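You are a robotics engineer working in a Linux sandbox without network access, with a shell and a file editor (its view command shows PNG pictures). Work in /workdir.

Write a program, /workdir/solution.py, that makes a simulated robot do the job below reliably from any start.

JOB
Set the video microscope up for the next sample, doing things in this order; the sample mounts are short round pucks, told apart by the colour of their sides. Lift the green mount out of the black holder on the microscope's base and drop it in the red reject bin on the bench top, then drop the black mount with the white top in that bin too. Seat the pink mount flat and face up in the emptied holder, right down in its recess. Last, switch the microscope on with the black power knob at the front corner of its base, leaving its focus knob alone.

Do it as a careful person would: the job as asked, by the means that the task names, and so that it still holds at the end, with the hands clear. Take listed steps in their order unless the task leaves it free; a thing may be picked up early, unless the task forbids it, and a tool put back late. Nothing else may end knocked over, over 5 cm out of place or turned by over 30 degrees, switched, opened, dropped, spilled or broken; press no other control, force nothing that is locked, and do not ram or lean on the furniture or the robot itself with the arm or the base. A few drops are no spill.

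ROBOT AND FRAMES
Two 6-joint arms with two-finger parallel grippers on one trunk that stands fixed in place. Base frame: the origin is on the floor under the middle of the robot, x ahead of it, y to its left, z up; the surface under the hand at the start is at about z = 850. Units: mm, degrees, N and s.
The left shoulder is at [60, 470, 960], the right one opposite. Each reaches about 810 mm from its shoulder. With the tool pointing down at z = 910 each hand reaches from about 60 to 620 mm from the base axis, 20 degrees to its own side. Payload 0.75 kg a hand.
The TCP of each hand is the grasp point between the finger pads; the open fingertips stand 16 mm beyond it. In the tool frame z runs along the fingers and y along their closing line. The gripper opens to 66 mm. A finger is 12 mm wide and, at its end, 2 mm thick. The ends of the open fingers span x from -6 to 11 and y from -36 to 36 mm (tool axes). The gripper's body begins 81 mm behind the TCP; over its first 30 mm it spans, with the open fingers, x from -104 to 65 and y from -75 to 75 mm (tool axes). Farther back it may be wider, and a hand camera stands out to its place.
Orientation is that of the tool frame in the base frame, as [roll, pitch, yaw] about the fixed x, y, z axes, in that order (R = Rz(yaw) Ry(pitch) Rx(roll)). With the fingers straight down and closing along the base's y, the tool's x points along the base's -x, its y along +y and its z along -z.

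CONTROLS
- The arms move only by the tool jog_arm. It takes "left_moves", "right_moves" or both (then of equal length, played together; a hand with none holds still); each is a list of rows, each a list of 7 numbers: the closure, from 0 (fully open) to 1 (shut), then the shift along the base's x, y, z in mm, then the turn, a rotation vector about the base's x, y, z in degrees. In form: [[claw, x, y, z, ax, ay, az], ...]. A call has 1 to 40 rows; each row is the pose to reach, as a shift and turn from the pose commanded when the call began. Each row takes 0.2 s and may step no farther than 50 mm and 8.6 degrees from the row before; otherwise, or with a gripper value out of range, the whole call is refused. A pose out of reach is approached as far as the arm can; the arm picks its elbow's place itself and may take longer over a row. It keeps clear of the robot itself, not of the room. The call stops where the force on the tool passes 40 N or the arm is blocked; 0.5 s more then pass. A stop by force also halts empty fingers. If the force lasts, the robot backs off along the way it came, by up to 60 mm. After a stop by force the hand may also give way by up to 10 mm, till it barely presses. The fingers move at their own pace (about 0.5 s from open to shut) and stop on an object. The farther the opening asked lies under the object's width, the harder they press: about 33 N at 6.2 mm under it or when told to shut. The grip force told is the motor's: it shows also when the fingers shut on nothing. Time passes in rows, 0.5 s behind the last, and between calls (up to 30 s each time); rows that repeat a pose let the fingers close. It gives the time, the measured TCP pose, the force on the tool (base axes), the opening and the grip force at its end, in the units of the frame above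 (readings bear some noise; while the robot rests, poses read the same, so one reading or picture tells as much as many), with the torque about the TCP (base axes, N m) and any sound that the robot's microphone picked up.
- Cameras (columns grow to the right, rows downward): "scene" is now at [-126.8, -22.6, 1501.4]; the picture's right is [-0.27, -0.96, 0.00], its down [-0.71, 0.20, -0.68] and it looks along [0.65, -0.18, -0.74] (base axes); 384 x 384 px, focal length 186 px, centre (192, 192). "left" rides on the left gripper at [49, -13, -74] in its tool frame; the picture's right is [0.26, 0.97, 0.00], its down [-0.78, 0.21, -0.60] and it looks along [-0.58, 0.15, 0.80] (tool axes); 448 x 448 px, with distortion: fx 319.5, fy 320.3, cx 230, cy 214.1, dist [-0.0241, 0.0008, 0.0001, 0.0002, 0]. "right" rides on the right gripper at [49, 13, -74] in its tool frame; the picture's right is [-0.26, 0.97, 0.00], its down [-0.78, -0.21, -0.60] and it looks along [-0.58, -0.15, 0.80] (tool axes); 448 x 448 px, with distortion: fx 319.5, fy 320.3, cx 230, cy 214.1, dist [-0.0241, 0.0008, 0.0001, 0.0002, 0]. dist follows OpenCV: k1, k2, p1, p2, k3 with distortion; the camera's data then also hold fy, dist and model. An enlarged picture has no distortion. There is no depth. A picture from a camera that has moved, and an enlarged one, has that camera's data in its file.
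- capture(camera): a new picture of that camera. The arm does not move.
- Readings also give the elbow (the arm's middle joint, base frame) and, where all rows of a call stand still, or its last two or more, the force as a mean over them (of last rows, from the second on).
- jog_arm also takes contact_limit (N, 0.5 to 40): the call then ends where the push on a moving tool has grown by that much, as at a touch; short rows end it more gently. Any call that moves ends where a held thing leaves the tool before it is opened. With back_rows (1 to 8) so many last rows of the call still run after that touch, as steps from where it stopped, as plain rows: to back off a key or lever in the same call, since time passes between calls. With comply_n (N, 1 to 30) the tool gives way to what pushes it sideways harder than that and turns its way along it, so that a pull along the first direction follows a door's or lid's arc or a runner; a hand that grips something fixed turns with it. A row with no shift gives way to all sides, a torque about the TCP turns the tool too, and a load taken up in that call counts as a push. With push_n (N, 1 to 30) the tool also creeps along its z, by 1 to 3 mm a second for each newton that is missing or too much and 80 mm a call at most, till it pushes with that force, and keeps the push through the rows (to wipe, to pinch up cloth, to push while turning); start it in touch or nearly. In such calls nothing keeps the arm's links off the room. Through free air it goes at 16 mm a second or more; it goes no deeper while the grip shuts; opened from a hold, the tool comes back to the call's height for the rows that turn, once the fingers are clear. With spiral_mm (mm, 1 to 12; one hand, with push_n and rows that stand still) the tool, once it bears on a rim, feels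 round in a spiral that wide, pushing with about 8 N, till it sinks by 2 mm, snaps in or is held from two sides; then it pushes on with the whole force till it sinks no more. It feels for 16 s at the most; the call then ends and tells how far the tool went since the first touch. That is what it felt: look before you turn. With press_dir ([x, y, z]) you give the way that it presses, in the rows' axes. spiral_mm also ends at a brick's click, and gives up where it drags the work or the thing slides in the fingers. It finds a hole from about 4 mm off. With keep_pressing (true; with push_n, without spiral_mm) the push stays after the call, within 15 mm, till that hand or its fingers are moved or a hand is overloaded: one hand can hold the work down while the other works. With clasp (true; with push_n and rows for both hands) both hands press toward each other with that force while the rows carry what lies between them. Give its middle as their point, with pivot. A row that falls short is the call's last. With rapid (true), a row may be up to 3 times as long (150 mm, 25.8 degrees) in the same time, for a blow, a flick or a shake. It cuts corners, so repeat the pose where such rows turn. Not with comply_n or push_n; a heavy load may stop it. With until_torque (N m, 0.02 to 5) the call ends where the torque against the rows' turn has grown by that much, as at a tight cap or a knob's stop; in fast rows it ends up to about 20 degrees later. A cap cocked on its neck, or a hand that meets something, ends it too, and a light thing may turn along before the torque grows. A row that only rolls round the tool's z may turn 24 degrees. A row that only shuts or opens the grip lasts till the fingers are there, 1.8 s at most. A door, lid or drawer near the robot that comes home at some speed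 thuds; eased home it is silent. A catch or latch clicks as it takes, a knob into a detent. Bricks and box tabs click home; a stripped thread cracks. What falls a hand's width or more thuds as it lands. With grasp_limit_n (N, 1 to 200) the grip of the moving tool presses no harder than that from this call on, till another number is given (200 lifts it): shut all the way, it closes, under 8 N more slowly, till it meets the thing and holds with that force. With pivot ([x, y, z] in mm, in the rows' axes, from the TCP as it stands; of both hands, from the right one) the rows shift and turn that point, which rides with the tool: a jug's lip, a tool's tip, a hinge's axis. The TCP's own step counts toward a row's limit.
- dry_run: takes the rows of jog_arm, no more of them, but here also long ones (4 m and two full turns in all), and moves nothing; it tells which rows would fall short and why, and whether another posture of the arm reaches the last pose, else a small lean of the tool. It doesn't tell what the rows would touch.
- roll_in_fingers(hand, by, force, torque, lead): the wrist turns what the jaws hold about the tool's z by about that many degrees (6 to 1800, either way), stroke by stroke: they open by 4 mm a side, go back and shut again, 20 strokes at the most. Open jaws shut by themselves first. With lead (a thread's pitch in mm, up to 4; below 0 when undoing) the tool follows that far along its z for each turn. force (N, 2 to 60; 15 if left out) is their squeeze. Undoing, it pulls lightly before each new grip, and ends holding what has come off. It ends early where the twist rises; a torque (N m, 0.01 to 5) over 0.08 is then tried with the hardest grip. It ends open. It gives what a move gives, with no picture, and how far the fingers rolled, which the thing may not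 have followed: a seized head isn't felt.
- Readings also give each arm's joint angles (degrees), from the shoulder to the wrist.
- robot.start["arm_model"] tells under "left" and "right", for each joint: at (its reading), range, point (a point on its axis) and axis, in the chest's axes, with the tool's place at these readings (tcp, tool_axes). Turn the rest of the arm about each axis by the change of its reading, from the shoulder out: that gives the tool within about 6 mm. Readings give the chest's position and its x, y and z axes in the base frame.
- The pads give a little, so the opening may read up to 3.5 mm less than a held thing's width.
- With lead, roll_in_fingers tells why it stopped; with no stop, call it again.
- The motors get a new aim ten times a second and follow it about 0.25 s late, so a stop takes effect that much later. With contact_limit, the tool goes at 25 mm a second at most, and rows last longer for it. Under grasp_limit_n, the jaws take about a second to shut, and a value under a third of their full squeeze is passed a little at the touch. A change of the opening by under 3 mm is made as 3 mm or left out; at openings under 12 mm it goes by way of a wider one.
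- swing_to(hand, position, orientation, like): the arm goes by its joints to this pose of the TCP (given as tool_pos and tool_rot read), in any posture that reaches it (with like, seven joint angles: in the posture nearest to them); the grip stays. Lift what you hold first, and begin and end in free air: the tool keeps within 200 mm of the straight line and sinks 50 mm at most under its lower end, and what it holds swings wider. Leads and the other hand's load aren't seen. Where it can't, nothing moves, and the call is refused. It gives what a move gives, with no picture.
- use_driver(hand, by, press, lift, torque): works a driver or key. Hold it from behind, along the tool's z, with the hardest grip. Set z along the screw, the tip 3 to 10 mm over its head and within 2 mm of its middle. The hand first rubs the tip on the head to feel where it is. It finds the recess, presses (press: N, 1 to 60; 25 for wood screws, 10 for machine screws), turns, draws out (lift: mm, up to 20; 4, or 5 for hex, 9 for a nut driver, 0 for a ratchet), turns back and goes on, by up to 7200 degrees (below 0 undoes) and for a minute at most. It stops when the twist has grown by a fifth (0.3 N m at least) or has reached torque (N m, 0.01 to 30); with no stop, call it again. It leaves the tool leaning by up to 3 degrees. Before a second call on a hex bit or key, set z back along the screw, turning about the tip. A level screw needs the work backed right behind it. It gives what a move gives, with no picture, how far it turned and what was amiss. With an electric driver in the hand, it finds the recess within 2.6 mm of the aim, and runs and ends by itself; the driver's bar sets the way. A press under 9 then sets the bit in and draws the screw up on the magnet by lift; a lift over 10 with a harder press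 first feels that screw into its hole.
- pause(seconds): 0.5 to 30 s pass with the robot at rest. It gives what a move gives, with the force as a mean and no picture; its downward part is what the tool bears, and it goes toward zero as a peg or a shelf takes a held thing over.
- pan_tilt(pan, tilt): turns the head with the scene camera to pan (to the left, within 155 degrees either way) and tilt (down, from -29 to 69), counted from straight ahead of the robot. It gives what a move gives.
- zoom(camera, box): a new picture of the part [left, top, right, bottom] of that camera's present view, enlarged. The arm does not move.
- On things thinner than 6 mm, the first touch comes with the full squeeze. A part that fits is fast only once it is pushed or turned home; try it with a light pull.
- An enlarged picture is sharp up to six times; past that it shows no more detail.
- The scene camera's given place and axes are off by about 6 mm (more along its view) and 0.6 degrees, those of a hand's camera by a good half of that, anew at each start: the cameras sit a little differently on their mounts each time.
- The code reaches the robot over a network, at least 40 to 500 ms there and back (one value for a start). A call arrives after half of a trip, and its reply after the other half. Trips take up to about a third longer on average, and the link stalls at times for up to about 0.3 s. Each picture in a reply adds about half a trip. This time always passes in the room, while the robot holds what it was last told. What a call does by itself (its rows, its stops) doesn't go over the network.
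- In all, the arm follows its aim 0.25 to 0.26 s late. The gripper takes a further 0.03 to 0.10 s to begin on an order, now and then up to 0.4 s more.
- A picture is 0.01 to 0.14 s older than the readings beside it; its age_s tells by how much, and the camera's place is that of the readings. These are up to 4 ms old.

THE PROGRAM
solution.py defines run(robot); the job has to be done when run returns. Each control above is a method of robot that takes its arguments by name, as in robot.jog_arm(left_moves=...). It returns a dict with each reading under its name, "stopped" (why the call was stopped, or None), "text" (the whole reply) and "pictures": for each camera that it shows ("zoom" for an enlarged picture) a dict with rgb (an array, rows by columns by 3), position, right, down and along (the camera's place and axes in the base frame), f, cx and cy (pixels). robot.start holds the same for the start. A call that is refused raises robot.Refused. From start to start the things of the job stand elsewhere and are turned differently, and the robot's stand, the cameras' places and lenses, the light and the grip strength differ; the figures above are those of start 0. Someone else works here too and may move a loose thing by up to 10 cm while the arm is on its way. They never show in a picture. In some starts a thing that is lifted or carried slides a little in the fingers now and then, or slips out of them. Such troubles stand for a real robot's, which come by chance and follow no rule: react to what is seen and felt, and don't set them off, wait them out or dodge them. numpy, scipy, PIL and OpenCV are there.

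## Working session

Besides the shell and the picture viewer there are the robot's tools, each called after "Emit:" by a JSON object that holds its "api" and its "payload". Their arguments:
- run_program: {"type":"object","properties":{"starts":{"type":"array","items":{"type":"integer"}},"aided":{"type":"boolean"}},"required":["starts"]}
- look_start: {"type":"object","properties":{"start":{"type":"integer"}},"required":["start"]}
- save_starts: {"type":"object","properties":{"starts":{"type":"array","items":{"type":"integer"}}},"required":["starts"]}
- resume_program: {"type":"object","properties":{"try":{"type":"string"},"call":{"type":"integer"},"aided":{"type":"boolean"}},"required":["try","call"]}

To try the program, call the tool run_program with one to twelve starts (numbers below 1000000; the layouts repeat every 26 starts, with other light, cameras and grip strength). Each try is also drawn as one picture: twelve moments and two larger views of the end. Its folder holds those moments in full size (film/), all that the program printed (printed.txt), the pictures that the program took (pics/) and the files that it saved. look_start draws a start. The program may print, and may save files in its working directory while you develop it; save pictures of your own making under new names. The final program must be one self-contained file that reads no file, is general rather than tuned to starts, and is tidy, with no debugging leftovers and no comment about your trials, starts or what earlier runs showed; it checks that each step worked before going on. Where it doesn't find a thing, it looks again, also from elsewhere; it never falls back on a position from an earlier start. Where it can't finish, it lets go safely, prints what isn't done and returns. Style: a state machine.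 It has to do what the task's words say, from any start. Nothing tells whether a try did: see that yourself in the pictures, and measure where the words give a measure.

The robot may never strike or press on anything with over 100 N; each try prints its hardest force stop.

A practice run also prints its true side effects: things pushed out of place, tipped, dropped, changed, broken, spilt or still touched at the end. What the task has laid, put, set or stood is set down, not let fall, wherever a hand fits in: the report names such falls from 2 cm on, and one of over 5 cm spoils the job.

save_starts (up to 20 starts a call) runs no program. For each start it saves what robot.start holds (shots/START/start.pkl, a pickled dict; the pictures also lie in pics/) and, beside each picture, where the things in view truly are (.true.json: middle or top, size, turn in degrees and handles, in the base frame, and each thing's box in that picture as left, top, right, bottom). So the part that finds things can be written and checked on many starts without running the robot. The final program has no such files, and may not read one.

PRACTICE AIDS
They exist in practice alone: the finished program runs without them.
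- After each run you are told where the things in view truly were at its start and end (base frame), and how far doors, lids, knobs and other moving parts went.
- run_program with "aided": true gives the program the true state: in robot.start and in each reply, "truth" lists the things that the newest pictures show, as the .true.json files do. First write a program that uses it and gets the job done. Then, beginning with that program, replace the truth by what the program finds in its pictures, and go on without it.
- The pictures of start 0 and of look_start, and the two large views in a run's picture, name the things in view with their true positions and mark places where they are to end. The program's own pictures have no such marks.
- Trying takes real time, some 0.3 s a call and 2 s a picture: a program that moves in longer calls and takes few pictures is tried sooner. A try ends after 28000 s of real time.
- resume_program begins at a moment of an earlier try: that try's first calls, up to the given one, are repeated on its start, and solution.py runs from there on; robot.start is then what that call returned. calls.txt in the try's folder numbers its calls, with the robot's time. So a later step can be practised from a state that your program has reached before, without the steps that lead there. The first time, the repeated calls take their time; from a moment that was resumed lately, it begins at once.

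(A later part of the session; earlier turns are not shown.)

Emit:
{"api": "run_program", "payload": {"starts": [8,9,10,11,12,14,15,16,17,18], "aided": true}}

```text
start 8: the program ran to its end; ended at 377 s after 224 calls; force stops 0; side effects: none; picture: runs/014_start8/film.png
truly, at the start (base frame, mm): rough mount middle [640.0, 130.0, 904.0], turned 0.0 degrees; micrograph bench reject bin top [520.0, -230.0, 853.0], turned 90.0 degrees; rough mount middle [407.0, -58.0, 863.0], turned -176.0 degrees; polished mount middle [390.0, -136.0, 863.0], turned -11.0 degrees; video microscope stage top [640.0, 130.0, 891.0], turned -90.0 degrees; video microscope power switch middle [540.0, 200.0, 896.0], turned to 0.0 degrees (shut 0.0, open 90.0); video microscope capture button middle [540.0, -40.0, 892.0], slid to -0.0 (shut 0.0, open 5.0); reject bin middle [530.0, -230.0, 900.0], turned 90.0 degrees; polisher speed dial middle [505.0, 455.0, 951.0], turned to 0.0 degrees (shut 0.0, open 120.0); housing dryer heat dial middle [520.0, -365.0, 951.0], turned to 0.0 degrees (shut 0.0, open 120.0); video microscope focus dial middle [640.0, 10.0, 896.0], turned to 0.0 degrees (shut 0.0, open 120.0)
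truly, at the end (base frame, mm): polished mount middle [639.0, 132.0, 904.0], turned -41.0 degrees; video microscope stage top [640.0, 130.0, 891.0], turned -90.0 degrees; video microscope power switch middle [540.0, 200.0, 896.0], turned to 90.0 degrees (shut 0.0, open 90.0); polisher speed dial middle [505.0, 455.0, 951.0], turned to 0.0 degrees (shut 0.0, open 120.0); housing dryer heat dial middle [520.0, -365.0, 951.0], turned to 0.0 degrees (shut 0.0, open 120.0); housing dryer lid middle [640.0, -500.0, 991.0], turned to -0.0 degrees (shut 0.0, open 85.0); polished mount middle [430.0, 300.0, 863.0], turned 0.0 degrees; polisher wheel middle [670.0, 580.0, 949.0], turned to 0.0 degrees (shut 0.0, open 360.0)
truly, parts that move: video microscope power switch turns from 0 (shut) to 90 (open) degrees: 0 at the start, 0 to 90 on the way, 90 at the end; video microscope capture button slides from 0 (shut) to 5 (open) mm: -0 at the start, -0 to -0 on the way, -0 at the end; polisher speed dial turns from 0 (shut) to 120 (open) degrees: 0 at the start, 0 to 0 on the way, 0 at the end; housing dryer heat dial turns from 0 (shut) to 120 (open) degrees: 0 at the start, 0 to 0 on the way, 0 at the end; video microscope focus dial turns from 0 (shut) to 120 (open) degrees: 0 at the start, 0 to 0 on the way, 0 at the end; polisher wheel turns from 0 (shut) to 360 (open) degrees: 0 at the start, 0 to 0 on the way, 0 at the end; housing dryer lid turns from 0 (shut) to 85 (open) degrees: -0 at the start, -0 to -0 on the way, -0 at the end; micrograph bench left drawer slides from 0 (shut) to 340 (open) mm: 0 at the start, 0 to 0 on the way, 0 at the end
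The job is done.

start 9: the program ran to its end; ended at 265 s after 166 calls; force stops 0; side effects: none; picture: runs/014_start9/film.png
truly, at the start (base frame, mm): rough mount middle [590.0, -20.0, 904.0], turned 0.0 degrees; micrograph bench reject bin top [387.0, -349.0, 853.0], turned 100.0 degrees; rough mount middle [351.0, -93.0, 863.0], turned -33.0 degrees; polished mount middle [377.0, -187.0, 863.0], turned 146.0 degrees; video microscope stage top [590.0, -20.0, 891.0], turned -90.0 degrees; video microscope power switch middle [490.0, 50.0, 896.0], turned to 0.0 degrees (shut 0.0, open 90.0); polished mount middle [380.0, 150.0, 863.0], turned 0.0 degrees; video microscope capture button middle [490.0, -190.0, 892.0], slid to -0.0 (shut 0.0, open 5.0); reject bin middle [397.0, -347.0, 900.0], turned 100.0 degrees; polisher speed dial middle [455.0, 305.0, 951.0], turned to 0.0 degrees (shut 0.0, open 120.0); video microscope focus dial middle [590.0, -140.0, 896.0], turned to 0.0 degrees (shut 0.0, open 120.0); housing dryer heat dial middle [470.0, -515.0, 951.0], turned to 0.0 degrees (shut 0.0, open 120.0)
truly, at the end (base frame, mm): micrograph bench reject bin top [387.0, -348.0, 853.0], turned 100.0 degrees; rough mount middle [345.0, -359.0, 866.0], turned -65.0 degrees; polished mount middle [589.0, -19.0, 904.0], turned 168.0 degrees; video microscope stage top [590.0, -20.0, 891.0], turned -90.0 degrees; video microscope power switch middle [490.0, 50.0, 896.0], turned to 90.0 degrees (shut 0.0, open 90.0); housing dryer heat dial middle [470.0, -515.0, 951.0], turned to 0.0 degrees (shut 0.0, open 120.0); housing dryer lid middle [590.0, -650.0, 991.0], turned to -0.0 degrees (shut 0.0, open 85.0); polisher speed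 dial middle [455.0, 305.0, 951.0], turned to 0.0 degrees (shut 0.0, open 120.0); reject bin middle [397.0, -347.0, 900.0], turned 100.0 degrees; polisher wheel middle [620.0, 430.0, 949.0], turned to 0.0 degrees (shut 0.0, open 360.0)
truly, parts that move: video microscope power switch turns from 0 (shut) to 90 (open) degrees: 0 at the start, 0 to 90 on the way, 90 at the end; video microscope capture button slides from 0 (shut) to 5 (open) mm: -0 at the start, -0 to -0 on the way, -0 at the end; polisher speed dial turns from 0 (shut) to 120 (open) degrees: 0 at the start, 0 to 0 on the way, 0 at the end; video microscope focus dial turns from 0 (shut) to 120 (open) degrees: 0 at the start, 0 to 0 on the way, 0 at the end; housing dryer heat dial turns from 0 (shut) to 120 (open) degrees: 0 at the start, 0 to 0 on the way, 0 at the end; polisher wheel turns from 0 (shut) to 360 (open) degrees: 0 at the start, 0 to 0 on the way, 0 at the end; housing dryer lid turns from 0 (shut) to 85 (open) degrees: -0 at the start, -0 to -0 on the way, -0 at the end; micrograph bench left drawer slides from 0 (shut) to 340 (open) mm: 0 at the start, 0 to 0 on the way, 0 at the end
The job is done.

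start 10: the program ran to its end; ended at 311 s after 204 calls; force stops 0; side effects: none; picture: runs/014_start10/film.png
truly, at the start (base frame, mm): rough mount middle [690.0, 180.0, 904.0], turned 0.0 degrees; rough mount middle [431.0, 122.0, 863.0], turned -64.0 degrees; polished mount middle [501.0, 11.0, 863.0], turned 171.0 degrees; video microscope stage top [690.0, 180.0, 891.0], turned -90.0 degrees; video microscope power switch middle [590.0, 250.0, 896.0], turned to 0.0 degrees (shut 0.0, open 90.0); polished mount middle [480.0, 350.0, 863.0], turned 0.0 degrees; housing dryer heat dial middle [570.0, -315.0, 951.0], turned to 0.0 degrees (shut 0.0, open 120.0); housing dryer lid middle [690.0, -450.0, 991.0], turned to -0.0 degrees (shut 0.0, open 85.0)
truly, at the end (base frame, mm): polished mount middle [688.0, 179.0, 904.0], turned 170.0 degrees; video microscope stage top [690.0, 180.0, 891.0], turned -90.0 degrees; video microscope power switch middle [590.0, 250.0, 896.0], turned to 90.0 degrees (shut 0.0, open 90.0); polisher speed dial middle [555.0, 505.0, 951.0], turned to 0.0 degrees (shut 0.0, open 120.0); polished mount middle [480.0, 350.0, 863.0], turned 0.0 degrees; housing dryer heat dial middle [570.0, -315.0, 951.0], turned to 0.0 degrees (shut 0.0, open 120.0)
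truly, parts that move: video microscope power switch turns from 0 (shut) to 90 (open) degrees: 0 at the start, 0 to 90 on the way, 90 at the end; housing dryer heat dial turns from 0 (shut) to 120 (open) degrees: 0 at the start, 0 to 0 on the way, 0 at the end; housing dryer lid turns from 0 (shut) to 85 (open) degrees: -0 at the start, -0 to -0 on the way, -0 at the end; polisher speed dial turns from 0 (shut) to 120 (open) degrees: 0 at the start, 0 to 0 on the way, 0 at the end; video microscope capture button slides from 0 (shut) to 5 (open) mm: -0 at the start, -0 to -0 on the way, -0 at the end; video microscope focus dial turns from 0 (shut) to 120 (open) degrees: 0 at the start, 0 to 0 on the way, 0 at the end; micrograph bench left drawer slides from 0 (shut) to 340 (open) mm: 0 at the start, 0 to 0 on the way, 0 at the end; polisher wheel turns from 0 (shut) to 360 (open) degrees: 0 at the start, 0 to 0 on the way, 0 at the end
The green mount was let go in the bin and lies nowhere else, though it is not seen there.
The black mount was let go in the bin and lies nowhere else, though it is not seen there.
The job is done.

start 11: the program ran to its end; ended at 443 s after 246 calls; force stops 0; side effects: none; picture: runs/014_start11/film.png
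truly, at the start (base frame, mm): rough mount middle [740.0, 230.0, 904.0], turned 0.0 degrees; rough mount middle [522.0, 179.0, 863.0], turned -83.0 degrees; polished mount middle [477.0, -68.0, 863.0], turned -111.0 degrees; video microscope stage top [740.0, 230.0, 891.0], turned -90.0 degrees; video microscope power switch middle [640.0, 300.0, 896.0], turned to 0.0 degrees (shut 0.0, open 90.0); polished mount middle [530.0, 400.0, 863.0], turned 0.0 degrees; housing dryer heat dial middle [620.0, -265.0, 951.0], turned to 0.0 degrees (shut 0.0, open 120.0)
truly, at the end (base frame, mm): polished mount middle [741.0, 232.0, 904.0], turned -80.0 degrees; video microscope stage top [740.0, 230.0, 891.0], turned -90.0 degrees; video microscope power switch middle [640.0, 300.0, 896.0], turned to 90.0 degrees (shut 0.0, open 90.0); polisher speed dial middle [605.0, 555.0, 951.0], turned to 0.0 degrees (shut 0.0, open 120.0); polished mount middle [530.0, 400.0, 863.0], turned 0.0 degrees
truly, parts that move: video microscope power switch turns from 0 (shut) to 90 (open) degrees: 0 at the start, 0 to 90 on the way, 90 at the end; housing dryer heat dial turns from 0 (shut) to 120 (open) degrees: 0 at the start, 0 to 0 on the way, 0 at the end; polisher speed dial turns from 0 (shut) to 120 (open) degrees: 0 at the start, 0 to 0 on the way, 0 at the end; video microscope capture button slides from 0 (shut) to 5 (open) mm: -0 at the start, -0 to -0 on the way, -0 at the end; video microscope focus dial turns from 0 (shut) to 120 (open) degrees: 0 at the start, 0 to 0 on the way, 0 at the end; micrograph bench left drawer slides from 0 (shut) to 340 (open) mm: 0 at the start, 0 to 0 on the way, 0 at the end; housing dryer lid turns from 0 (shut) to 85 (open) degrees: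 -0 at the start, -0 to -0 on the way, -0 at the end; polisher wheel turns from 0 (shut) to 360 (open) degrees: 0 at the start, 0 to 0 on the way, 0 at the end
The green mount was let go in the bin and lies nowhere else, though it is not seen there.
The black mount was let go in the bin and lies nowhere else, though it is not seen there.
The job is done.

start 12: the program ran to its end; ended at 331 s after 198 calls; force stops 0; side effects: none; picture: runs/014_start12/film.png
truly, at the start (base frame, mm): rough mount middle [690.0, 180.0, 904.0], turned 0.0 degrees; micrograph bench reject bin top [570.0, -180.0, 853.0], turned 90.0 degrees; rough mount middle [415.0, 165.0, 863.0], turned -141.0 degrees; polished mount middle [483.0, -42.0, 863.0], turned 23.0 degrees; video microscope stage top [690.0, 180.0, 891.0], turned -90.0 degrees; video microscope power switch middle [590.0, 250.0, 896.0], turned to 0.0 degrees (shut 0.0, open 90.0); polished mount middle [480.0, 350.0, 863.0], turned 0.0 degrees; reject bin middle [580.0, -180.0, 900.0], turned 90.0 degrees; video microscope capture button middle [590.0, 10.0, 892.0], slid to -0.0 (shut 0.0, open 5.0); housing dryer heat dial middle [570.0, -315.0, 951.0], turned to 0.0 degrees (shut 0.0, open 120.0); polisher speed dial middle [555.0, 505.0, 951.0], turned to 0.0 degrees (shut 0.0, open 120.0)
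truly, at the end (base frame, mm): rough mount middle [571.0, -179.0, 866.0], turned -52.0 degrees; polished mount middle [689.0, 180.0, 904.0], turned 35.0 degrees; video microscope stage top [690.0, 180.0, 891.0], turned -90.0 degrees; video microscope power switch middle [590.0, 250.0, 896.0], turned to 90.0 degrees (shut 0.0, open 90.0); polisher speed dial middle [555.0, 505.0, 951.0], turned to 0.0 degrees (shut 0.0, open 120.0); polished mount middle [480.0, 350.0, 863.0], turned 0.0 degrees; housing dryer heat dial middle [570.0, -315.0, 951.0], turned to 0.0 degrees (shut 0.0, open 120.0)
truly, parts that move: video microscope power switch turns from 0 (shut) to 90 (open) degrees: 0 at the start, 0 to 90 on the way, 90 at the end; video microscope capture button slides from 0 (shut) to 5 (open) mm: -0 at the start, -0 to -0 on the way, -0 at the end; housing dryer heat dial turns from 0 (shut) to 120 (open) degrees: 0 at the start, 0 to 0 on the way, 0 at the end; polisher speed dial turns from 0 (shut) to 120 (open) degrees: 0 at the start, 0 to 0 on the way, 0 at the end; video microscope focus dial turns from 0 (shut) to 120 (open) degrees: 0 at the start, 0 to 0 on the way, 0 at the end; micrograph bench left drawer slides from 0 (shut) to 340 (open) mm: 0 at the start, 0 to 0 on the way, 0 at the end; polisher wheel turns from 0 (shut) to 360 (open) degrees: 0 at the start, 0 to 0 on the way, 0 at the end; housing dryer lid turns from 0 (shut) to 85 (open) degrees: -0 at the start, -0 to -0 on the way, -0 at the end
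The job is done.

start 14: the program ran to its end; ended at 380 s after 208 calls; force stops 0; side effects: none; picture: runs/014_start14/film.png
truly, at the start (base frame, mm): rough mount middle [640.0, 130.0, 904.0], turned 0.0 degrees; micrograph bench reject bin top [514.0, -205.0, 853.0], turned 87.0 degrees; rough mount middle [403.0, -2.0, 863.0], turned -133.0 degrees; polished mount middle [448.0, -89.0, 863.0], turned -155.0 degrees; video microscope stage top [640.0, 130.0, 891.0], turned -90.0 degrees; video microscope power switch middle [540.0, 200.0, 896.0], turned to 0.0 degrees (shut 0.0, open 90.0); reject bin middle [524.0, -206.0, 900.0], turned 87.0 degrees; video microscope capture button middle [540.0, -40.0, 892.0], slid to -0.0 (shut 0.0, open 5.0); polisher speed dial middle [505.0, 455.0, 951.0], turned to 0.0 degrees (shut 0.0, open 120.0); housing dryer heat dial middle [520.0, -365.0, 951.0], turned to 0.0 degrees (shut 0.0, open 120.0)
truly, at the end (base frame, mm): polished mount middle [638.0, 131.0, 904.0], turned 177.0 degrees; video microscope stage top [640.0, 130.0, 891.0], turned -90.0 degrees; video microscope power switch middle [540.0, 200.0, 896.0], turned to 90.0 degrees (shut 0.0, open 90.0); polisher speed dial middle [505.0, 455.0, 951.0], turned to 0.0 degrees (shut 0.0, open 120.0); housing dryer heat dial middle [520.0, -365.0, 951.0], turned to 0.0 degrees (shut 0.0, open 120.0); housing dryer lid middle [640.0, -500.0, 991.0], turned to -0.0 degrees (shut 0.0, open 85.0); polished mount middle [430.0, 300.0, 863.0], turned 0.0 degrees; polisher wheel middle [670.0, 580.0, 949.0], turned to 0.0 degrees (shut 0.0, open 360.0)
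truly, parts that move: video microscope power switch turns from 0 (shut) to 90 (open) degrees: 0 at the start, 0 to 90 on the way, 90 at the end; video microscope capture button slides from 0 (shut) to 5 (open) mm: -0 at the start, -0 to -0 on the way, -0 at the end; polisher speed dial turns from 0 (shut) to 120 (open) degrees: 0 at the start, 0 to 0 on the way, 0 at the end; housing dryer heat dial turns from 0 (shut) to 120 (open) degrees: 0 at the start, 0 to 0 on the way, 0 at the end; polisher wheel turns from 0 (shut) to 360 (open) degrees: 0 at the start, 0 to 0 on the way, 0 at the end; housing dryer lid turns from 0 (shut) to 85 (open) degrees: -0 at the start, -0 to -0 on the way, -0 at the end; video microscope focus dial turns from 0 (shut) to 120 (open) degrees: 0 at the start, 0 to 0 on the way, 0 at the end; micrograph bench left drawer slides from 0 (shut) to 340 (open) mm: 0 at the start, 0 to 0 on the way, 0 at the end
The job is done.

start 15: the program ran to its end; ended at 395 s after 206 calls; force stops 0; side effects: none; picture: runs/014_start15/film.png
truly, at the start (base frame, mm): rough mount middle [640.0, -20.0, 904.0], turned 0.0 degrees; micrograph bench reject bin top [589.0, -376.0, 853.0], turned -100.0 degrees; rough mount middle [365.0, -53.0, 863.0], turned -131.0 degrees; polished mount middle [352.0, -195.0, 863.0], turned 153.0 degrees; video microscope stage top [640.0, -20.0, 891.0], turned -90.0 degrees; video microscope power switch middle [540.0, 50.0, 896.0], turned to 0.0 degrees (shut 0.0, open 90.0); polished mount middle [430.0, 150.0, 863.0], turned 0.0 degrees; video microscope capture button middle [540.0, -190.0, 892.0], slid to -0.0 (shut 0.0, open 5.0); polisher speed dial middle [505.0, 305.0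, 951.0], turned to 0.0 degrees (shut 0.0, open 120.0); housing dryer heat dial middle [520.0, -515.0, 951.0], turned to 0.0 degrees (shut 0.0, open 120.0); reject bin middle [579.0, -374.0, 900.0], turned -100.0 degrees; video microscope focus dial middle [640.0, -140.0, 896.0], turned to 0.0 degrees (shut 0.0, open 120.0)
truly, at the end (base frame, mm): rough mount middle [544.0, -366.0, 866.0], turned -73.0 degrees; micrograph bench reject bin top [589.0, -376.0, 853.0], turned -100.0 degrees; rough mount middle [596.0, -378.0, 866.0], turned 171.0 degrees; polished mount middle [638.0, -23.0, 904.0], turned -106.0 degrees; video microscope stage top [640.0, -20.0, 891.0], turned -90.0 degrees; video microscope power switch middle [540.0, 50.0, 896.0], turned to 6.3 degrees (shut 0.0, open 90.0); housing dryer heat dial middle [520.0, -515.0, 951.0], turned to 0.0 degrees (shut 0.0, open 120.0); polisher speed dial middle [505.0, 305.0, 951.0], turned to 0.0 degrees (shut 0.0, open 120.0); housing dryer lid middle [640.0, -650.0, 991.0], turned to -0.0 degrees (shut 0.0, open 85.0)
truly, parts that move: video microscope power switch turns from 0 (shut) to 90 (open) degrees: 0 at the start, 0 to 7.5 on the way, 6.3 at the end; video microscope capture button slides from 0 (shut) to 5 (open) mm: -0 at the start, -0 to -0 on the way, -0 at the end; polisher speed dial turns from 0 (shut) to 120 (open) degrees: 0 at the start, 0 to 0 on the way, 0 at the end; housing dryer heat dial turns from 0 (shut) to 120 (open) degrees: 0 at the start, 0 to 0 on the way, 0 at the end; video microscope focus dial turns from 0 (shut) to 120 (open) degrees: 0 at the start, 0 to 0 on the way, 0 at the end; housing dryer lid turns from 0 (shut) to 85 (open) degrees: -0 at the start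, -0 to -0 on the way, -0 at the end; micrograph bench left drawer slides from 0 (shut) to 340 (open) mm: 0 at the start, 0 to 0 on the way, 0 at the end; polisher wheel turns from 0 (shut) to 360 (open) degrees: 0 at the start, 0 to 0 on the way, 0 at the end
SWITCH_ON: the fingers did not close on the power knob's bar
SWITCH_ON: the fingers did not close on the power knob's bar
SWITCH_ON: the fingers did not close on the power knob's bar
Not done: the microscope is not switched on.

start 16: the program ran to its end; ended at 270 s after 163 calls; force stops 0; side effects: none; picture: runs/014_start16/film.png
truly, at the start (base frame, mm): rough mount middle [590.0, 30.0, 904.0], turned 0.0 degrees; micrograph bench reject bin top [470.0, -330.0, 853.0], turned 90.0 degrees; rough mount middle [414.0, -24.0, 863.0], turned 103.0 degrees; polished mount middle [333.0, -223.0, 863.0], turned 143.0 degrees; video microscope stage top [590.0, 30.0, 891.0], turned -90.0 degrees; video microscope power switch middle [490.0, 100.0, 896.0], turned to 0.0 degrees (shut 0.0, open 90.0); polished mount middle [380.0, 200.0, 863.0], turned 0.0 degrees; video microscope capture button middle [490.0, -140.0, 892.0], slid to -0.0 (shut 0.0, open 5.0); reject bin middle [480.0, -330.0, 900.0], turned 90.0 degrees; polisher speed dial middle [455.0, 355.0, 951.0], turned to 0.0 degrees (shut 0.0, open 120.0); housing dryer heat dial middle [470.0, -465.0, 951.0], turned to 0.0 degrees (shut 0.0, open 120.0); video microscope focus dial middle [590.0, -90.0, 896.0], turned to 0.0 degrees (shut 0.0, open 120.0)
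truly, at the end (base frame, mm): rough mount middle [434.0, -325.0, 866.0], turned -21.0 degrees; micrograph bench reject bin top [470.0, -330.0, 853.0], turned 90.0 degrees; rough mount middle [500.0, -330.0, 872.0], turned 90.0 degrees; polished mount middle [589.0, 30.0, 904.0], turned -149.0 degrees; video microscope stage top [590.0, 30.0, 891.0], turned -90.0 degrees; video microscope power switch middle [490.0, 100.0, 896.0], turned to 90.0 degrees (shut 0.0, open 90.0); housing dryer heat dial middle [470.0, -465.0, 951.0], turned to 0.0 degrees (shut 0.0, open 120.0); polisher speed dial middle [455.0, 355.0, 951.0], turned to 0.0 degrees (shut 0.0, open 120.0); housing dryer lid middle [590.0, -600.0, 991.0], turned to -0.0 degrees (shut 0.0, open 85.0); polisher wheel middle [620.0, 480.0, 949.0], turned to 0.0 degrees (shut 0.0, open 360.0); reject bin middle [480.0, -330.0, 900.0], turned 90.0 degrees
truly, parts that move: video microscope power switch turns from 0 (shut) to 90 (open) degrees: 0 at the start, 0 to 90 on the way, 90 at the end; video microscope capture button slides from 0 (shut) to 5 (open) mm: -0 at the start, -0 to -0 on the way, -0 at the end; polisher speed dial turns from 0 (shut) to 120 (open) degrees: 0 at the start, 0 to 0 on the way, 0 at the end; housing dryer heat dial turns from 0 (shut) to 120 (open) degrees: 0 at the start, 0 to 0 on the way, 0 at the end; video microscope focus dial turns from 0 (shut) to 120 (open) degrees: 0 at the start, 0 to 0 on the way, 0 at the end; polisher wheel turns from 0 (shut) to 360 (open) degrees: 0 at the start, 0 to 0 on the way, 0 at the end; housing dryer lid turns from 0 (shut) to 85 (open) degrees: -0 at the start, -0 to -0 on the way, -0 at the end; micrograph bench left drawer slides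 from 0 (shut) to 340 (open) mm: 0 at the start, 0 to 0 on the way, 0 at the end
The job is done.

start 17: the program ran to its end; ended at 300 s after 167 calls; force stops 0; side effects: none; picture: runs/014_start17/film.png
truly, at the start (base frame, mm): rough mount middle [590.0, 280.0, 904.0], turned 0.0 degrees; rough mount middle [370.0, 151.0, 863.0], turned 141.0 degrees; polished mount middle [315.0, -70.0, 863.0], turned -175.0 degrees; video microscope stage top [590.0, 280.0, 891.0], turned -90.0 degrees; video microscope power switch middle [490.0, 350.0, 896.0], turned to 0.0 degrees (shut 0.0, open 90.0); polished mount middle [380.0, 450.0, 863.0], turned 0.0 degrees; polisher speed dial middle [455.0, 605.0, 951.0], turned to 0.0 degrees (shut 0.0, open 120.0); housing dryer lid middle [590.0, -350.0, 991.0], turned to -0.0 degrees (shut 0.0, open 85.0); housing dryer heat dial middle [470.0, -215.0, 951.0], turned to 0.0 degrees (shut 0.0, open 120.0)
truly, at the end (base frame, mm): polished mount middle [588.0, 279.0, 904.0], turned -142.0 degrees; video microscope stage top [590.0, 280.0, 891.0], turned -90.0 degrees; video microscope power switch middle [490.0, 350.0, 896.0], turned to 90.0 degrees (shut 0.0, open 90.0); polisher speed dial middle [455.0, 605.0, 951.0], turned to 0.0 degrees (shut 0.0, open 120.0); polished mount middle [380.0, 450.0, 863.0], turned 0.0 degrees; housing dryer lid middle [590.0, -350.0, 991.0], turned to -0.0 degrees (shut 0.0, open 85.0); polisher wheel middle [620.0, 730.0, 949.0], turned to 0.0 degrees (shut 0.0, open 360.0)
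truly, parts that move: video microscope power switch turns from 0 (shut) to 90 (open) degrees: 0 at the start, 0 to 90 on the way, 90 at the end; polisher speed dial turns from 0 (shut) to 120 (open) degrees: 0 at the start, 0 to 0 on the way, 0 at the end; housing dryer lid turns from 0 (shut) to 85 (open) degrees: -0 at the start, -0 to -0 on the way, -0 at the end; housing dryer heat dial turns from 0 (shut) to 120 (open) degrees: 0 at the start, 0 to 0 on the way, 0 at the end; polisher wheel turns from 0 (shut) to 360 (open) degrees: 0 at the start, 0 to 0 on the way, 0 at the end; video microscope capture button slides from 0 (shut) to 5 (open) mm: -0 at the start, -0 to -0 on the way, -0 at the end; video microscope focus dial turns from 0 (shut) to 120 (open) degrees: 0 at the start, 0 to 0 on the way, 0 at the end; micrograph bench left drawer slides from 0 (shut) to 340 (open) mm: 0 at the start, 0 to 0 on the way, 0 at the end
The job is done.

start 18: the program ran to its end; ended at 263 s after 165 calls; force stops 0; side effects: none; picture: runs/014_start18/film.png
truly, at the start (base frame, mm): rough mount middle [590.0, -20.0, 904.0], turned 0.0 degrees; micrograph bench reject bin top [504.0, -345.0, 853.0], turned 106.0 degrees; rough mount middle [371.0, -208.0, 863.0], turned -160.0 degrees; polished mount middle [307.0, -261.0, 863.0], turned 49.0 degrees; video microscope stage top [590.0, -20.0, 891.0], turned -90.0 degrees; video microscope power switch middle [490.0, 50.0, 896.0], turned to 0.0 degrees (shut 0.0, open 90.0); polisher speed dial middle [455.0, 305.0, 951.0], turned to 0.0 degrees (shut 0.0, open 120.0); polisher wheel middle [620.0, 430.0, 949.0], turned to 0.0 degrees (shut 0.0, open 360.0); video microscope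 capture button middle [490.0, -190.0, 892.0], slid to -0.0 (shut 0.0, open 5.0); reject bin middle [514.0, -342.0, 900.0], turned 106.0 degrees; housing dryer heat dial middle [470.0, -515.0, 951.0], turned to 0.0 degrees (shut 0.0, open 120.0); video microscope focus dial middle [590.0, -140.0, 896.0], turned to 0.0 degrees (shut 0.0, open 120.0); micrograph bench left drawer middle [451.0, 340.0, 741.0], slid to 0.0 (shut 0.0, open 340.0); polished mount middle [380.0, 150.0, 863.0], turned 0.0 degrees
truly, at the end (base frame, mm): rough mount middle [474.0, -352.0, 866.0], turned -50.0 degrees; rough mount middle [529.0, -339.0, 866.0], turned -173.0 degrees; polished mount middle [588.0, -20.0, 904.0], turned 128.0 degrees; video microscope stage top [590.0, -20.0, 891.0], turned -90.0 degrees; video microscope power switch middle [490.0, 50.0, 896.0], turned to 90.0 degrees (shut 0.0, open 90.0); housing dryer heat dial middle [470.0, -515.0, 951.0], turned to 0.0 degrees (shut 0.0, open 120.0); housing dryer lid middle [590.0, -650.0, 991.0], turned to -0.0 degrees (shut 0.0, open 85.0); polisher speed dial middle [455.0, 305.0, 951.0], turned to 0.0 degrees (shut 0.0, open 120.0); polisher wheel middle [620.0, 430.0, 949.0], turned to 0.0 degrees (shut 0.0, open 360.0); reject bin middle [514.0, -342.0, 900.0], turned 106.0 degrees
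truly, parts that move: video microscope power switch turns from 0 (shut) to 90 (open) degrees: 0 at the start, 0 to 90 on the way, 90 at the end; polisher speed dial turns from 0 (shut) to 120 (open) degrees: 0 at the start, 0 to 0 on the way, 0 at the end; polisher wheel turns from 0 (shut) to 360 (open) degrees: 0 at the start, 0 to 0 on the way, 0 at the end; video microscope capture button slides from 0 (shut) to 5 (open) mm: -0 at the start, -0 to -0 on the way, -0 at the end; housing dryer heat dial turns from 0 (shut) to 120 (open) degrees: 0 at the start, 0 to 0 on the way, 0 at the end; video microscope focus dial turns from 0 (shut) to 120 (open) degrees: 0 at the start, 0 to 0 on the way, 0 at the end; micrograph bench left drawer slides from 0 (shut) to 340 (open) mm: 0 at the start, 0 to 0 on the way, 0 at the end; housing dryer lid turns from 0 (shut) to 85 (open) degrees: -0 at the start, -0 to -0 on the way, -0 at the end
The job is done.
```

```bash
cd /workdir; sed -n '/== SWITCH_ON/,$p' runs/014_start15/log.txt | sed 's/dq \[[^]]*\]//' | cut -c1-140 | head -18; for s in 10 11; do grep 'inbin' runs/014_start$s/log.txt | awk '{printf "%s=%s ",$2,$3}'; echo; done; for s in 8 9 10 11 12 14 15 16 17 18; do grep 'open . 0 ' runs/014_start$s/log.txt | awk '{printf "%s ",$6}'; grep 'knob#' runs/014_start$s/log.txt | awk '{printf "k%.0f ",$3}'; grep 'seated' runs/014_start$s/log.txt | cut -c18-80; done
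```

```text
  274 == SWITCH_ON call 140 step 3 real 499
  277   open l 30.0 -> 29.9
  282   mv l 584mm -> [532.9  68.9 984.4] az42 t25 err [ 1.   2.7 -3.7]  F [-18, 16, -6] w29.9
  284   mv l 26mm -> [529.9  67.4 958.6] az41 t25 err [-2.   1.1 -4.6]  F [26, -20, 3] w29.9
  285   look#145 l anch True corr [-1.3  0.6  0.5 -0.  -0.4 -0.2] 
  288   mv l 26mm -> [530.7  66.6 933.1] az42 t26 err [-1.2  0.3 -0. ]  F [6, -5, 6] w29.9
  289   look#148 l anch True corr [-0.2  0.5 -0.8 -0.   0.1 -0.1] 
  291   mv l 7mm -> [536.1  64.5 936.6] az42 t27 err [ 4.2 -1.8  3.4]  F [-21, 18, -4] w29.9
  293   look#151 l anch True corr [ 0.1 -0.3  0.1 -0.1 -0.1 -0.1] 
  295   mv l 8mm -> [530.2  66.5 932.8] az42 t26 err [-1.7  0.3 -0.3]  F [24, -19, 1] w29.9
  296   look#154 l anch True corr [-0.8  0.7  0.1  0.  -0.  -0.1] 
  299   mv l 17mm -> [532.1  68.2 915.9] az42 t26 err [0.2 2.  2.7]  F [13, -11, 12] w30.2
  301   open l 0 -> 14.0
  301 PRINT SWITCH_ON: the fingers did not close on the power knob's bar
  301 == RECOVER call 156 step 3 real 547
  304   open l 48 -> 47.9
  306   mv l 61mm -> [512.5  86.9 967.6] az43 t26 err [-0.3  0.9  0.5]  F [21, -18, 1] w47.9
  309   open r 58.3 -> 58.3


35.6 36.0 36.5 36.3 9.2 k45 k-42 00 True (array([-0.7,  2.1, 56.4]), '0.7')
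35.8 36.2 36.0 12.0 k45 k-47 38 False (array([-1.1,  1.4, 53.7]), '11.2')
41 True (array([-3. ,  1.8, 54.7]), '1.7')
36.1 36.0 35.8 36.4 10.5 k45 k0 k-42 78 True (array([-3.6, -1.6, 54.9]), '2.8')
36.5 35.5 36.2 36.0 35.5 9.4 k43 k0 k-49 21 True (array([ 0. ,  1.9, 54.3]), '2.0')
36.0 35.6 36.6 35.6 9.9 k46 k-45 74 True (array([-2.1, -0.1, 54.8]), '2.5')
35.6 35.8 36.4 35.6 9.2 k46 k-44 82 False (array([-1.1, -0.2, 57.2]), '5.2')
85 True (array([-1.9,  0.5, 54.8]), '4.1')
35.6 36.0 36.4 14.0 14.4 14.4 k41 37 True (array([-2.4, -3. , 55.2]), '5.2')
36.3 36.1 36.3 10.8 k44 k-46 39 True (array([ 1. ,  0.2, 54. ]), '1.6')
36.0 36.0 36.0 8.8 k45 k-45 42 True (array([-1.9, -1.5, 54.5]), '5.0')
36.6 35.9 36.6 12.3 k46 k-41 39 True (array([-2. ,  0.4, 53.7]), '0.6')
```

```bash
cd /workdir/dev; wc -l src/*.py; cat src/00_head.py src/10_geom.py src/20_models.py
```

```text
    8 src/00_head.py
  155 src/10_geom.py
  133 src/20_models.py
  298 src/30_vision.py
  250 src/40_arm.py
  317 src/50_bench.py
  333 src/60_plan.py
  384 src/70_job.py
 1878 total
"""Sets the video microscope up for the next sample.

A state machine works through the four steps of the job: the green mount and then the black one
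go in the reject bin, the pink one is seated in the holder, and the power knob is turned on.
The scene camera finds the things. Each hand camera, by fitting the microscope's known shape to
its pictures, tells where its hand truly is, and checks every grip, drop and seating.
"""

from copy import copy
from enum import Enum, auto
from itertools import product

import cv2
import numpy as np
from scipy.spatial import ConvexHull
from scipy.spatial.transform import Rotation

# ------------------------------------------------------------------------------------------
# Poses: 4 x 4 matrices, in mm; angles are in degrees
# ------------------------------------------------------------------------------------------

UP = np.array([0.0, 0.0, 1.0])


def turn(vector):
    return cv2.Rodrigues(np.radians(np.asarray(vector, float)))[0]


def turn_of(matrix):
    return Rotation.from_matrix(matrix).as_rotvec(degrees=True)


def rot_z(angle):
    c, s = np.cos(np.radians(angle)), np.sin(np.radians(angle))
    return np.array([[c, -s, 0], [s, c, 0], [0, 0, 1.0]])


def rot_y(angle):
    c, s = np.cos(np.radians(angle)), np.sin(np.radians(angle))
    return np.array([[c, 0, s], [0, 1.0, 0], [-s, 0, c]])


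def pose(place=(0, 0, 0), axes=None):
    result = np.eye(4)
    result[:3, 3] = place
    if axes is not None:
        result[:3, :3] = axes
    return result


def inverse(a):
    return pose(-a[:3, :3].T @ a[:3, 3], a[:3, :3].T)


def apply(a, points):
    return np.asarray(points, float) @ a[:3, :3].T + a[:3, 3]


def shifted(a, shift):
    return pose(a[:3, 3] + shift, a[:3, :3])


def nudged(a, step):
    """The pose shifted by step[:3] and turned about its own origin by step[3:]."""
    return pose(a[:3, 3] + step[:3], turn(step[3:]) @ a[:3, :3])


def step_between(a, b):
    return np.r_[b[:3, 3] - a[:3, 3], turn_of(b[:3, :3] @ a[:3, :3].T)]


def norm(vector):
    return float(np.linalg.norm(vector))


def bearing(vector):
    return float(np.degrees(np.arctan2(vector[1], vector[0])))


def angle_between(a, b):
    return float(np.degrees(np.arccos(np.clip(np.dot(a, b) / norm(a) / norm(b), -1, 1))))


def wrapped(angle):
    return (angle + 180) % 360 - 180


def within(point, xs, ys, margin=0.0):
    return xs[0] - margin < point[0] < xs[1] + margin and ys[0] - margin < point[1] < ys[1] + margin


def spread(*sigmas):
    return np.diag(np.square(np.array(sigmas, float)) + 1e-8)


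class Solid:
    """A convex piece of a thing. colour names the test that its pixels pass, if there is one; gloss
    is how far in from its outline it mirrors other colours."""

    def __init__(self, corners, colour=None, name="", gloss=0.0):
        self.corners = np.array(corners, float)
        self.planes = np.unique(ConvexHull(self.corners).equations.round(6), axis=0)
        self.middle = self.corners.mean(axis=0)
        self.radius = np.linalg.norm(self.corners - self.middle, axis=1).max()
        self.low, self.high = self.corners.min(axis=0), self.corners.max(axis=0)
        self.colour, self.name, self.gloss = colour, name, gloss

    def entry(self, eye, rays, margin=0.0):
        """How many times its length each ray goes before it enters the solid grown by margin."""
        result = np.full(len(rays), np.inf)
        off_axis = np.linalg.norm(np.cross(self.middle - eye, rays), axis=1)
        near = off_axis < (self.radius + 2 * abs(margin)) * np.linalg.norm(rays, axis=1)
        if near.any():
            height = self.planes[:, :3] @ eye + self.planes[:, 3] - margin
            slope = rays[near] @ self.planes[:, :3].T
            slope[slope == 0] = 1e-9
            enter = np.where(slope < 0, -height / slope, 0).max(axis=1)
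            leave = np.where(slope > 0, -height / slope, np.inf).min(axis=1)
            result[near] = np.where(enter < leave, enter, np.inf)
        return result

    def distance(self, points):
        """A lower bound of the distance of each point, below zero inside."""
        return (points @ self.planes[:, :3].T + self.planes[:, 3]).max(axis=1)


def box(xs, ys, zs):
    return [(x, y, z) for x in xs for y in ys for z in zs]


def chamfered(xs, ys, zs, cut):
    inner = [(low + cut, high - cut) for low, high in (xs, ys, zs)]
    return box(xs, *inner[1:]) + box(inner[0], ys, inner[2]) + box(*inner[:2], zs)


def cylinder(radius, zs, x=0.0, y=0.0, sides=36):
    angles = np.arange(sides) * 2 * np.pi / sides
    return [(x + radius * np.cos(a), y + radius * np.sin(a), z) for a in angles for z in zs]


class Body:
    """A rigid thing: its solids and its pose in the base frame."""

    def __init__(self, solids, at):
        self.solids = solids
        self.at = at

    @property
    def place(self):
        return self.at[:3, 3]

    @property
    def yaw(self):
        return bearing(self.at[:3, 0])

    @property
    def corners(self):
        return apply(self.at, np.vstack([solid.corners for solid in self.solids]))

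    def local(self, points):
        return apply(inverse(self.at), points)


# ------------------------------------------------------------------------------------------
# Shapes of the things of the job and of the hand
# ------------------------------------------------------------------------------------------

BENCH_Z = 850.0
MOUNT_RADIUS, MOUNT_HEIGHT = 18.85, 26.0
TWO_TONED = ("green", "black")      # these mounts have a white face

# The microscope's frame has its origin on the bench under the holder, x toward its back.
BASE_TOP, RECESS_FLOOR, HOLDER_TOP = 35.0, 41.0, 46.9
RECESS_HALF, HOLDER_HALF, HOLDER_CUT = 22.0, 30.0, 1.15
BASE_XS, BASE_YS = (-143, 222), (-219, 115)
BENCH_FRONT = -316
POWER_KNOB = (-100.0, 70.0, BASE_TOP)
FOCUS_KNOB = (0.0, -120.0, BASE_TOP)
CAPTURE_BUTTON = (-100.0, -170.0, 43.0)
KNOB_OFF, KNOB_ON = 45.0, -45.0
BAR_TOP = 23.5

BIN_HEIGHT = 99.0
BIN_XS, BIN_YS = (-104, 103), (-69.5, 69.5)


def knob_solids(at, name):
    return [Solid(apply(at, cylinder(16.2, (0, 7.2))), "black", name),
            Solid(apply(at, box((-15.8, 15.8), (-3.8, 3.8), (6, BAR_TOP))), "black", name + " bar")]


def microscope_solids():
    outer, inner, wall = (-HOLDER_HALF, HOLDER_HALF), RECESS_HALF, (RECESS_FLOOR, HOLDER_TOP)
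    holder = [chamfered(outer, outer, (BASE_TOP, RECESS_FLOOR), HOLDER_CUT)]
    for side in ((inner, outer[1]), (outer[0], -inner)):
        holder += [chamfered(side, outer, wall, HOLDER_CUT), chamfered(outer, side, wall, HOLDER_CUT)]
    return [Solid(corners, "black", "holder") for corners in holder] + [
        Solid(box(BASE_XS, BASE_YS, (0, BASE_TOP)), None, "base"),
        Solid(cylinder(34, (169, 189)), None, "ring light"),
        Solid(cylinder(21.6, (189, 345)), "black", "tube"),
        Solid(box((-26, 26), (-26, 26), (345, 400)), None, "head"),
        Solid(box((10, 175), (-25, 25), (200, 290)), None, "clamp"),
        Solid(cylinder(13, (BASE_TOP, 460), 150, sides=8), None, "post"),
        Solid(box((142.2, 151), (-248, -70.1), (99.3, 237.7)), "black", "monitor"),
        Solid(box((149, 167), (-178.2, -139.9), (BASE_TOP, 140)), "black", "monitor"),
        Solid(cylinder(10.7, (38, 46), *CAPTURE_BUTTON[:2]), "blue", "button"),
        *knob_solids(pose(FOCUS_KNOB, rot_z(60)), "focus")]


def neighbour_solids():
    """The room of the instruments to both sides of the microscope and its bin."""
    return [Solid(box((-170, 300), (-900, -452), (0, 92))), Solid(box((-150, 300), (-900, -478), (0, 170))),
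            Solid(box((-185, 300), (275, 700), (0, 150)))]


def bin_solids():
    """An open parts bin; its low end leans out toward its own x."""
    (back, front), (right, left), foot, lip = BIN_XS, BIN_YS, 87, 54
    profile = ((back, 0), (back, BIN_HEIGHT), (62, BIN_HEIGHT), (front, lip), (foot, 0))
    pieces = [box((back, foot), BIN_YS, (0, 3)), box((back, back + 3), BIN_YS, (0, BIN_HEIGHT))]
    pieces += [[(x, y, z) for x, z in profile for y in ys] for ys in ((right, right + 3), (left - 3, left))]
    labelled_end = box((foot - 3, foot), BIN_YS, (0,)) + box((front - 3, front), BIN_YS, (lip,))
    return [Solid(corners, "red", "bin") for corners in pieces + [labelled_end]]


class Mount(Body):
    """A sample mount; its frame is at its middle, with z toward its face."""

    def __init__(self, colour, at):
        half, cut = MOUNT_HEIGHT / 2, 0.9
        top = half - 2.2 * (colour in TWO_TONED)
        side = cylinder(MOUNT_RADIUS, (cut - half, top - cut)) + cylinder(MOUNT_RADIUS - cut, (-half, top))
        solids = [Solid(side, colour, colour, gloss=1.2)]
        if colour in TWO_TONED:
            solids.append(Solid(cylinder(MOUNT_RADIUS - 0.3, (top, half + 0.5)), "white", "face"))
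        super().__init__(solids, at)
        self.colour = colour

    def posed(self, at):
        """The same mount at another pose."""
        other = copy(self)
        other.at = at
        return other

    @property
    def axis(self):
        return self.at[:3, 2]

    @property
    def lying(self):
        return abs(self.axis[2]) < 0.5

    @property
    def depth(self):
        """How far its lowest point is below its middle."""
        upright = min(abs(self.axis[2]), 1.0)
        return MOUNT_HEIGHT / 2 * upright + MOUNT_RADIUS * np.sqrt(1 - upright ** 2)


def finger_solids(opening, colour=None):
    solids = []
    for side in (-1, 1):
        tip, waist, root = (box(xs, [side * (opening / 2 + y) for y in ys], (z,)) for xs, ys, z in (
            ((-1.8, 8.1), (0, 1.7), 16), ((-18.3, 16.9), (4.5, 23.4), -30), ((-30, 26), (5, 30), -60)))
        solids += [Solid(tip + waist, colour, "finger"), Solid(waist + root, None, "finger")]
    return solids


def skin(corners, gap):
    """Points over a solid given by eight corners in the order of box()."""
    grid = np.array(corners, float).reshape(2, 2, 2, 3)
    for axis in range(3):
        low, high = np.take(grid, 0, axis), np.take(grid, 1, axis)
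        count = int(np.linalg.norm(high - low, axis=-1).max() // gap) + 2
        grid = np.moveaxis(np.linspace(low, high, count), 0, axis)
    inner = np.zeros(grid.shape[:3], bool)
    inner[1:-1, 1:-1, 1:-1] = True
    return grid[~inner]


def hand_parts(opening, camera):
    """The corners of the hand's parts in the tool frame; camera is the hand camera's pose there."""
    block = pose((-82.5, 0, -104.7), rot_y(25))
    return [*(solid.corners for solid in finger_solids(opening)),
            *(box((-22, 22), (s * opening / 2, s * (opening / 2 + 26)), (-81, -60)) for s in (-1, 1)),
            box((-25, 28), (-75, 75), (-122, -81)),
            box((-32, 32), (-35, 35), (-235, -122)),
            apply(block, box((-21, 21), (-21, 21), (-23, 0))),
            apply(camera, box((-8, 8), (-8, 8), (-16, 0)))]


def hand_points(opening, camera):
    """Points all over the hand, closer together toward the fingertips."""
    return np.vstack([skin(corners, 9 if k < 4 or k > 7 else 14 if k < 7 else 24)
                      for k, corners in enumerate(hand_parts(opening, camera))])
```

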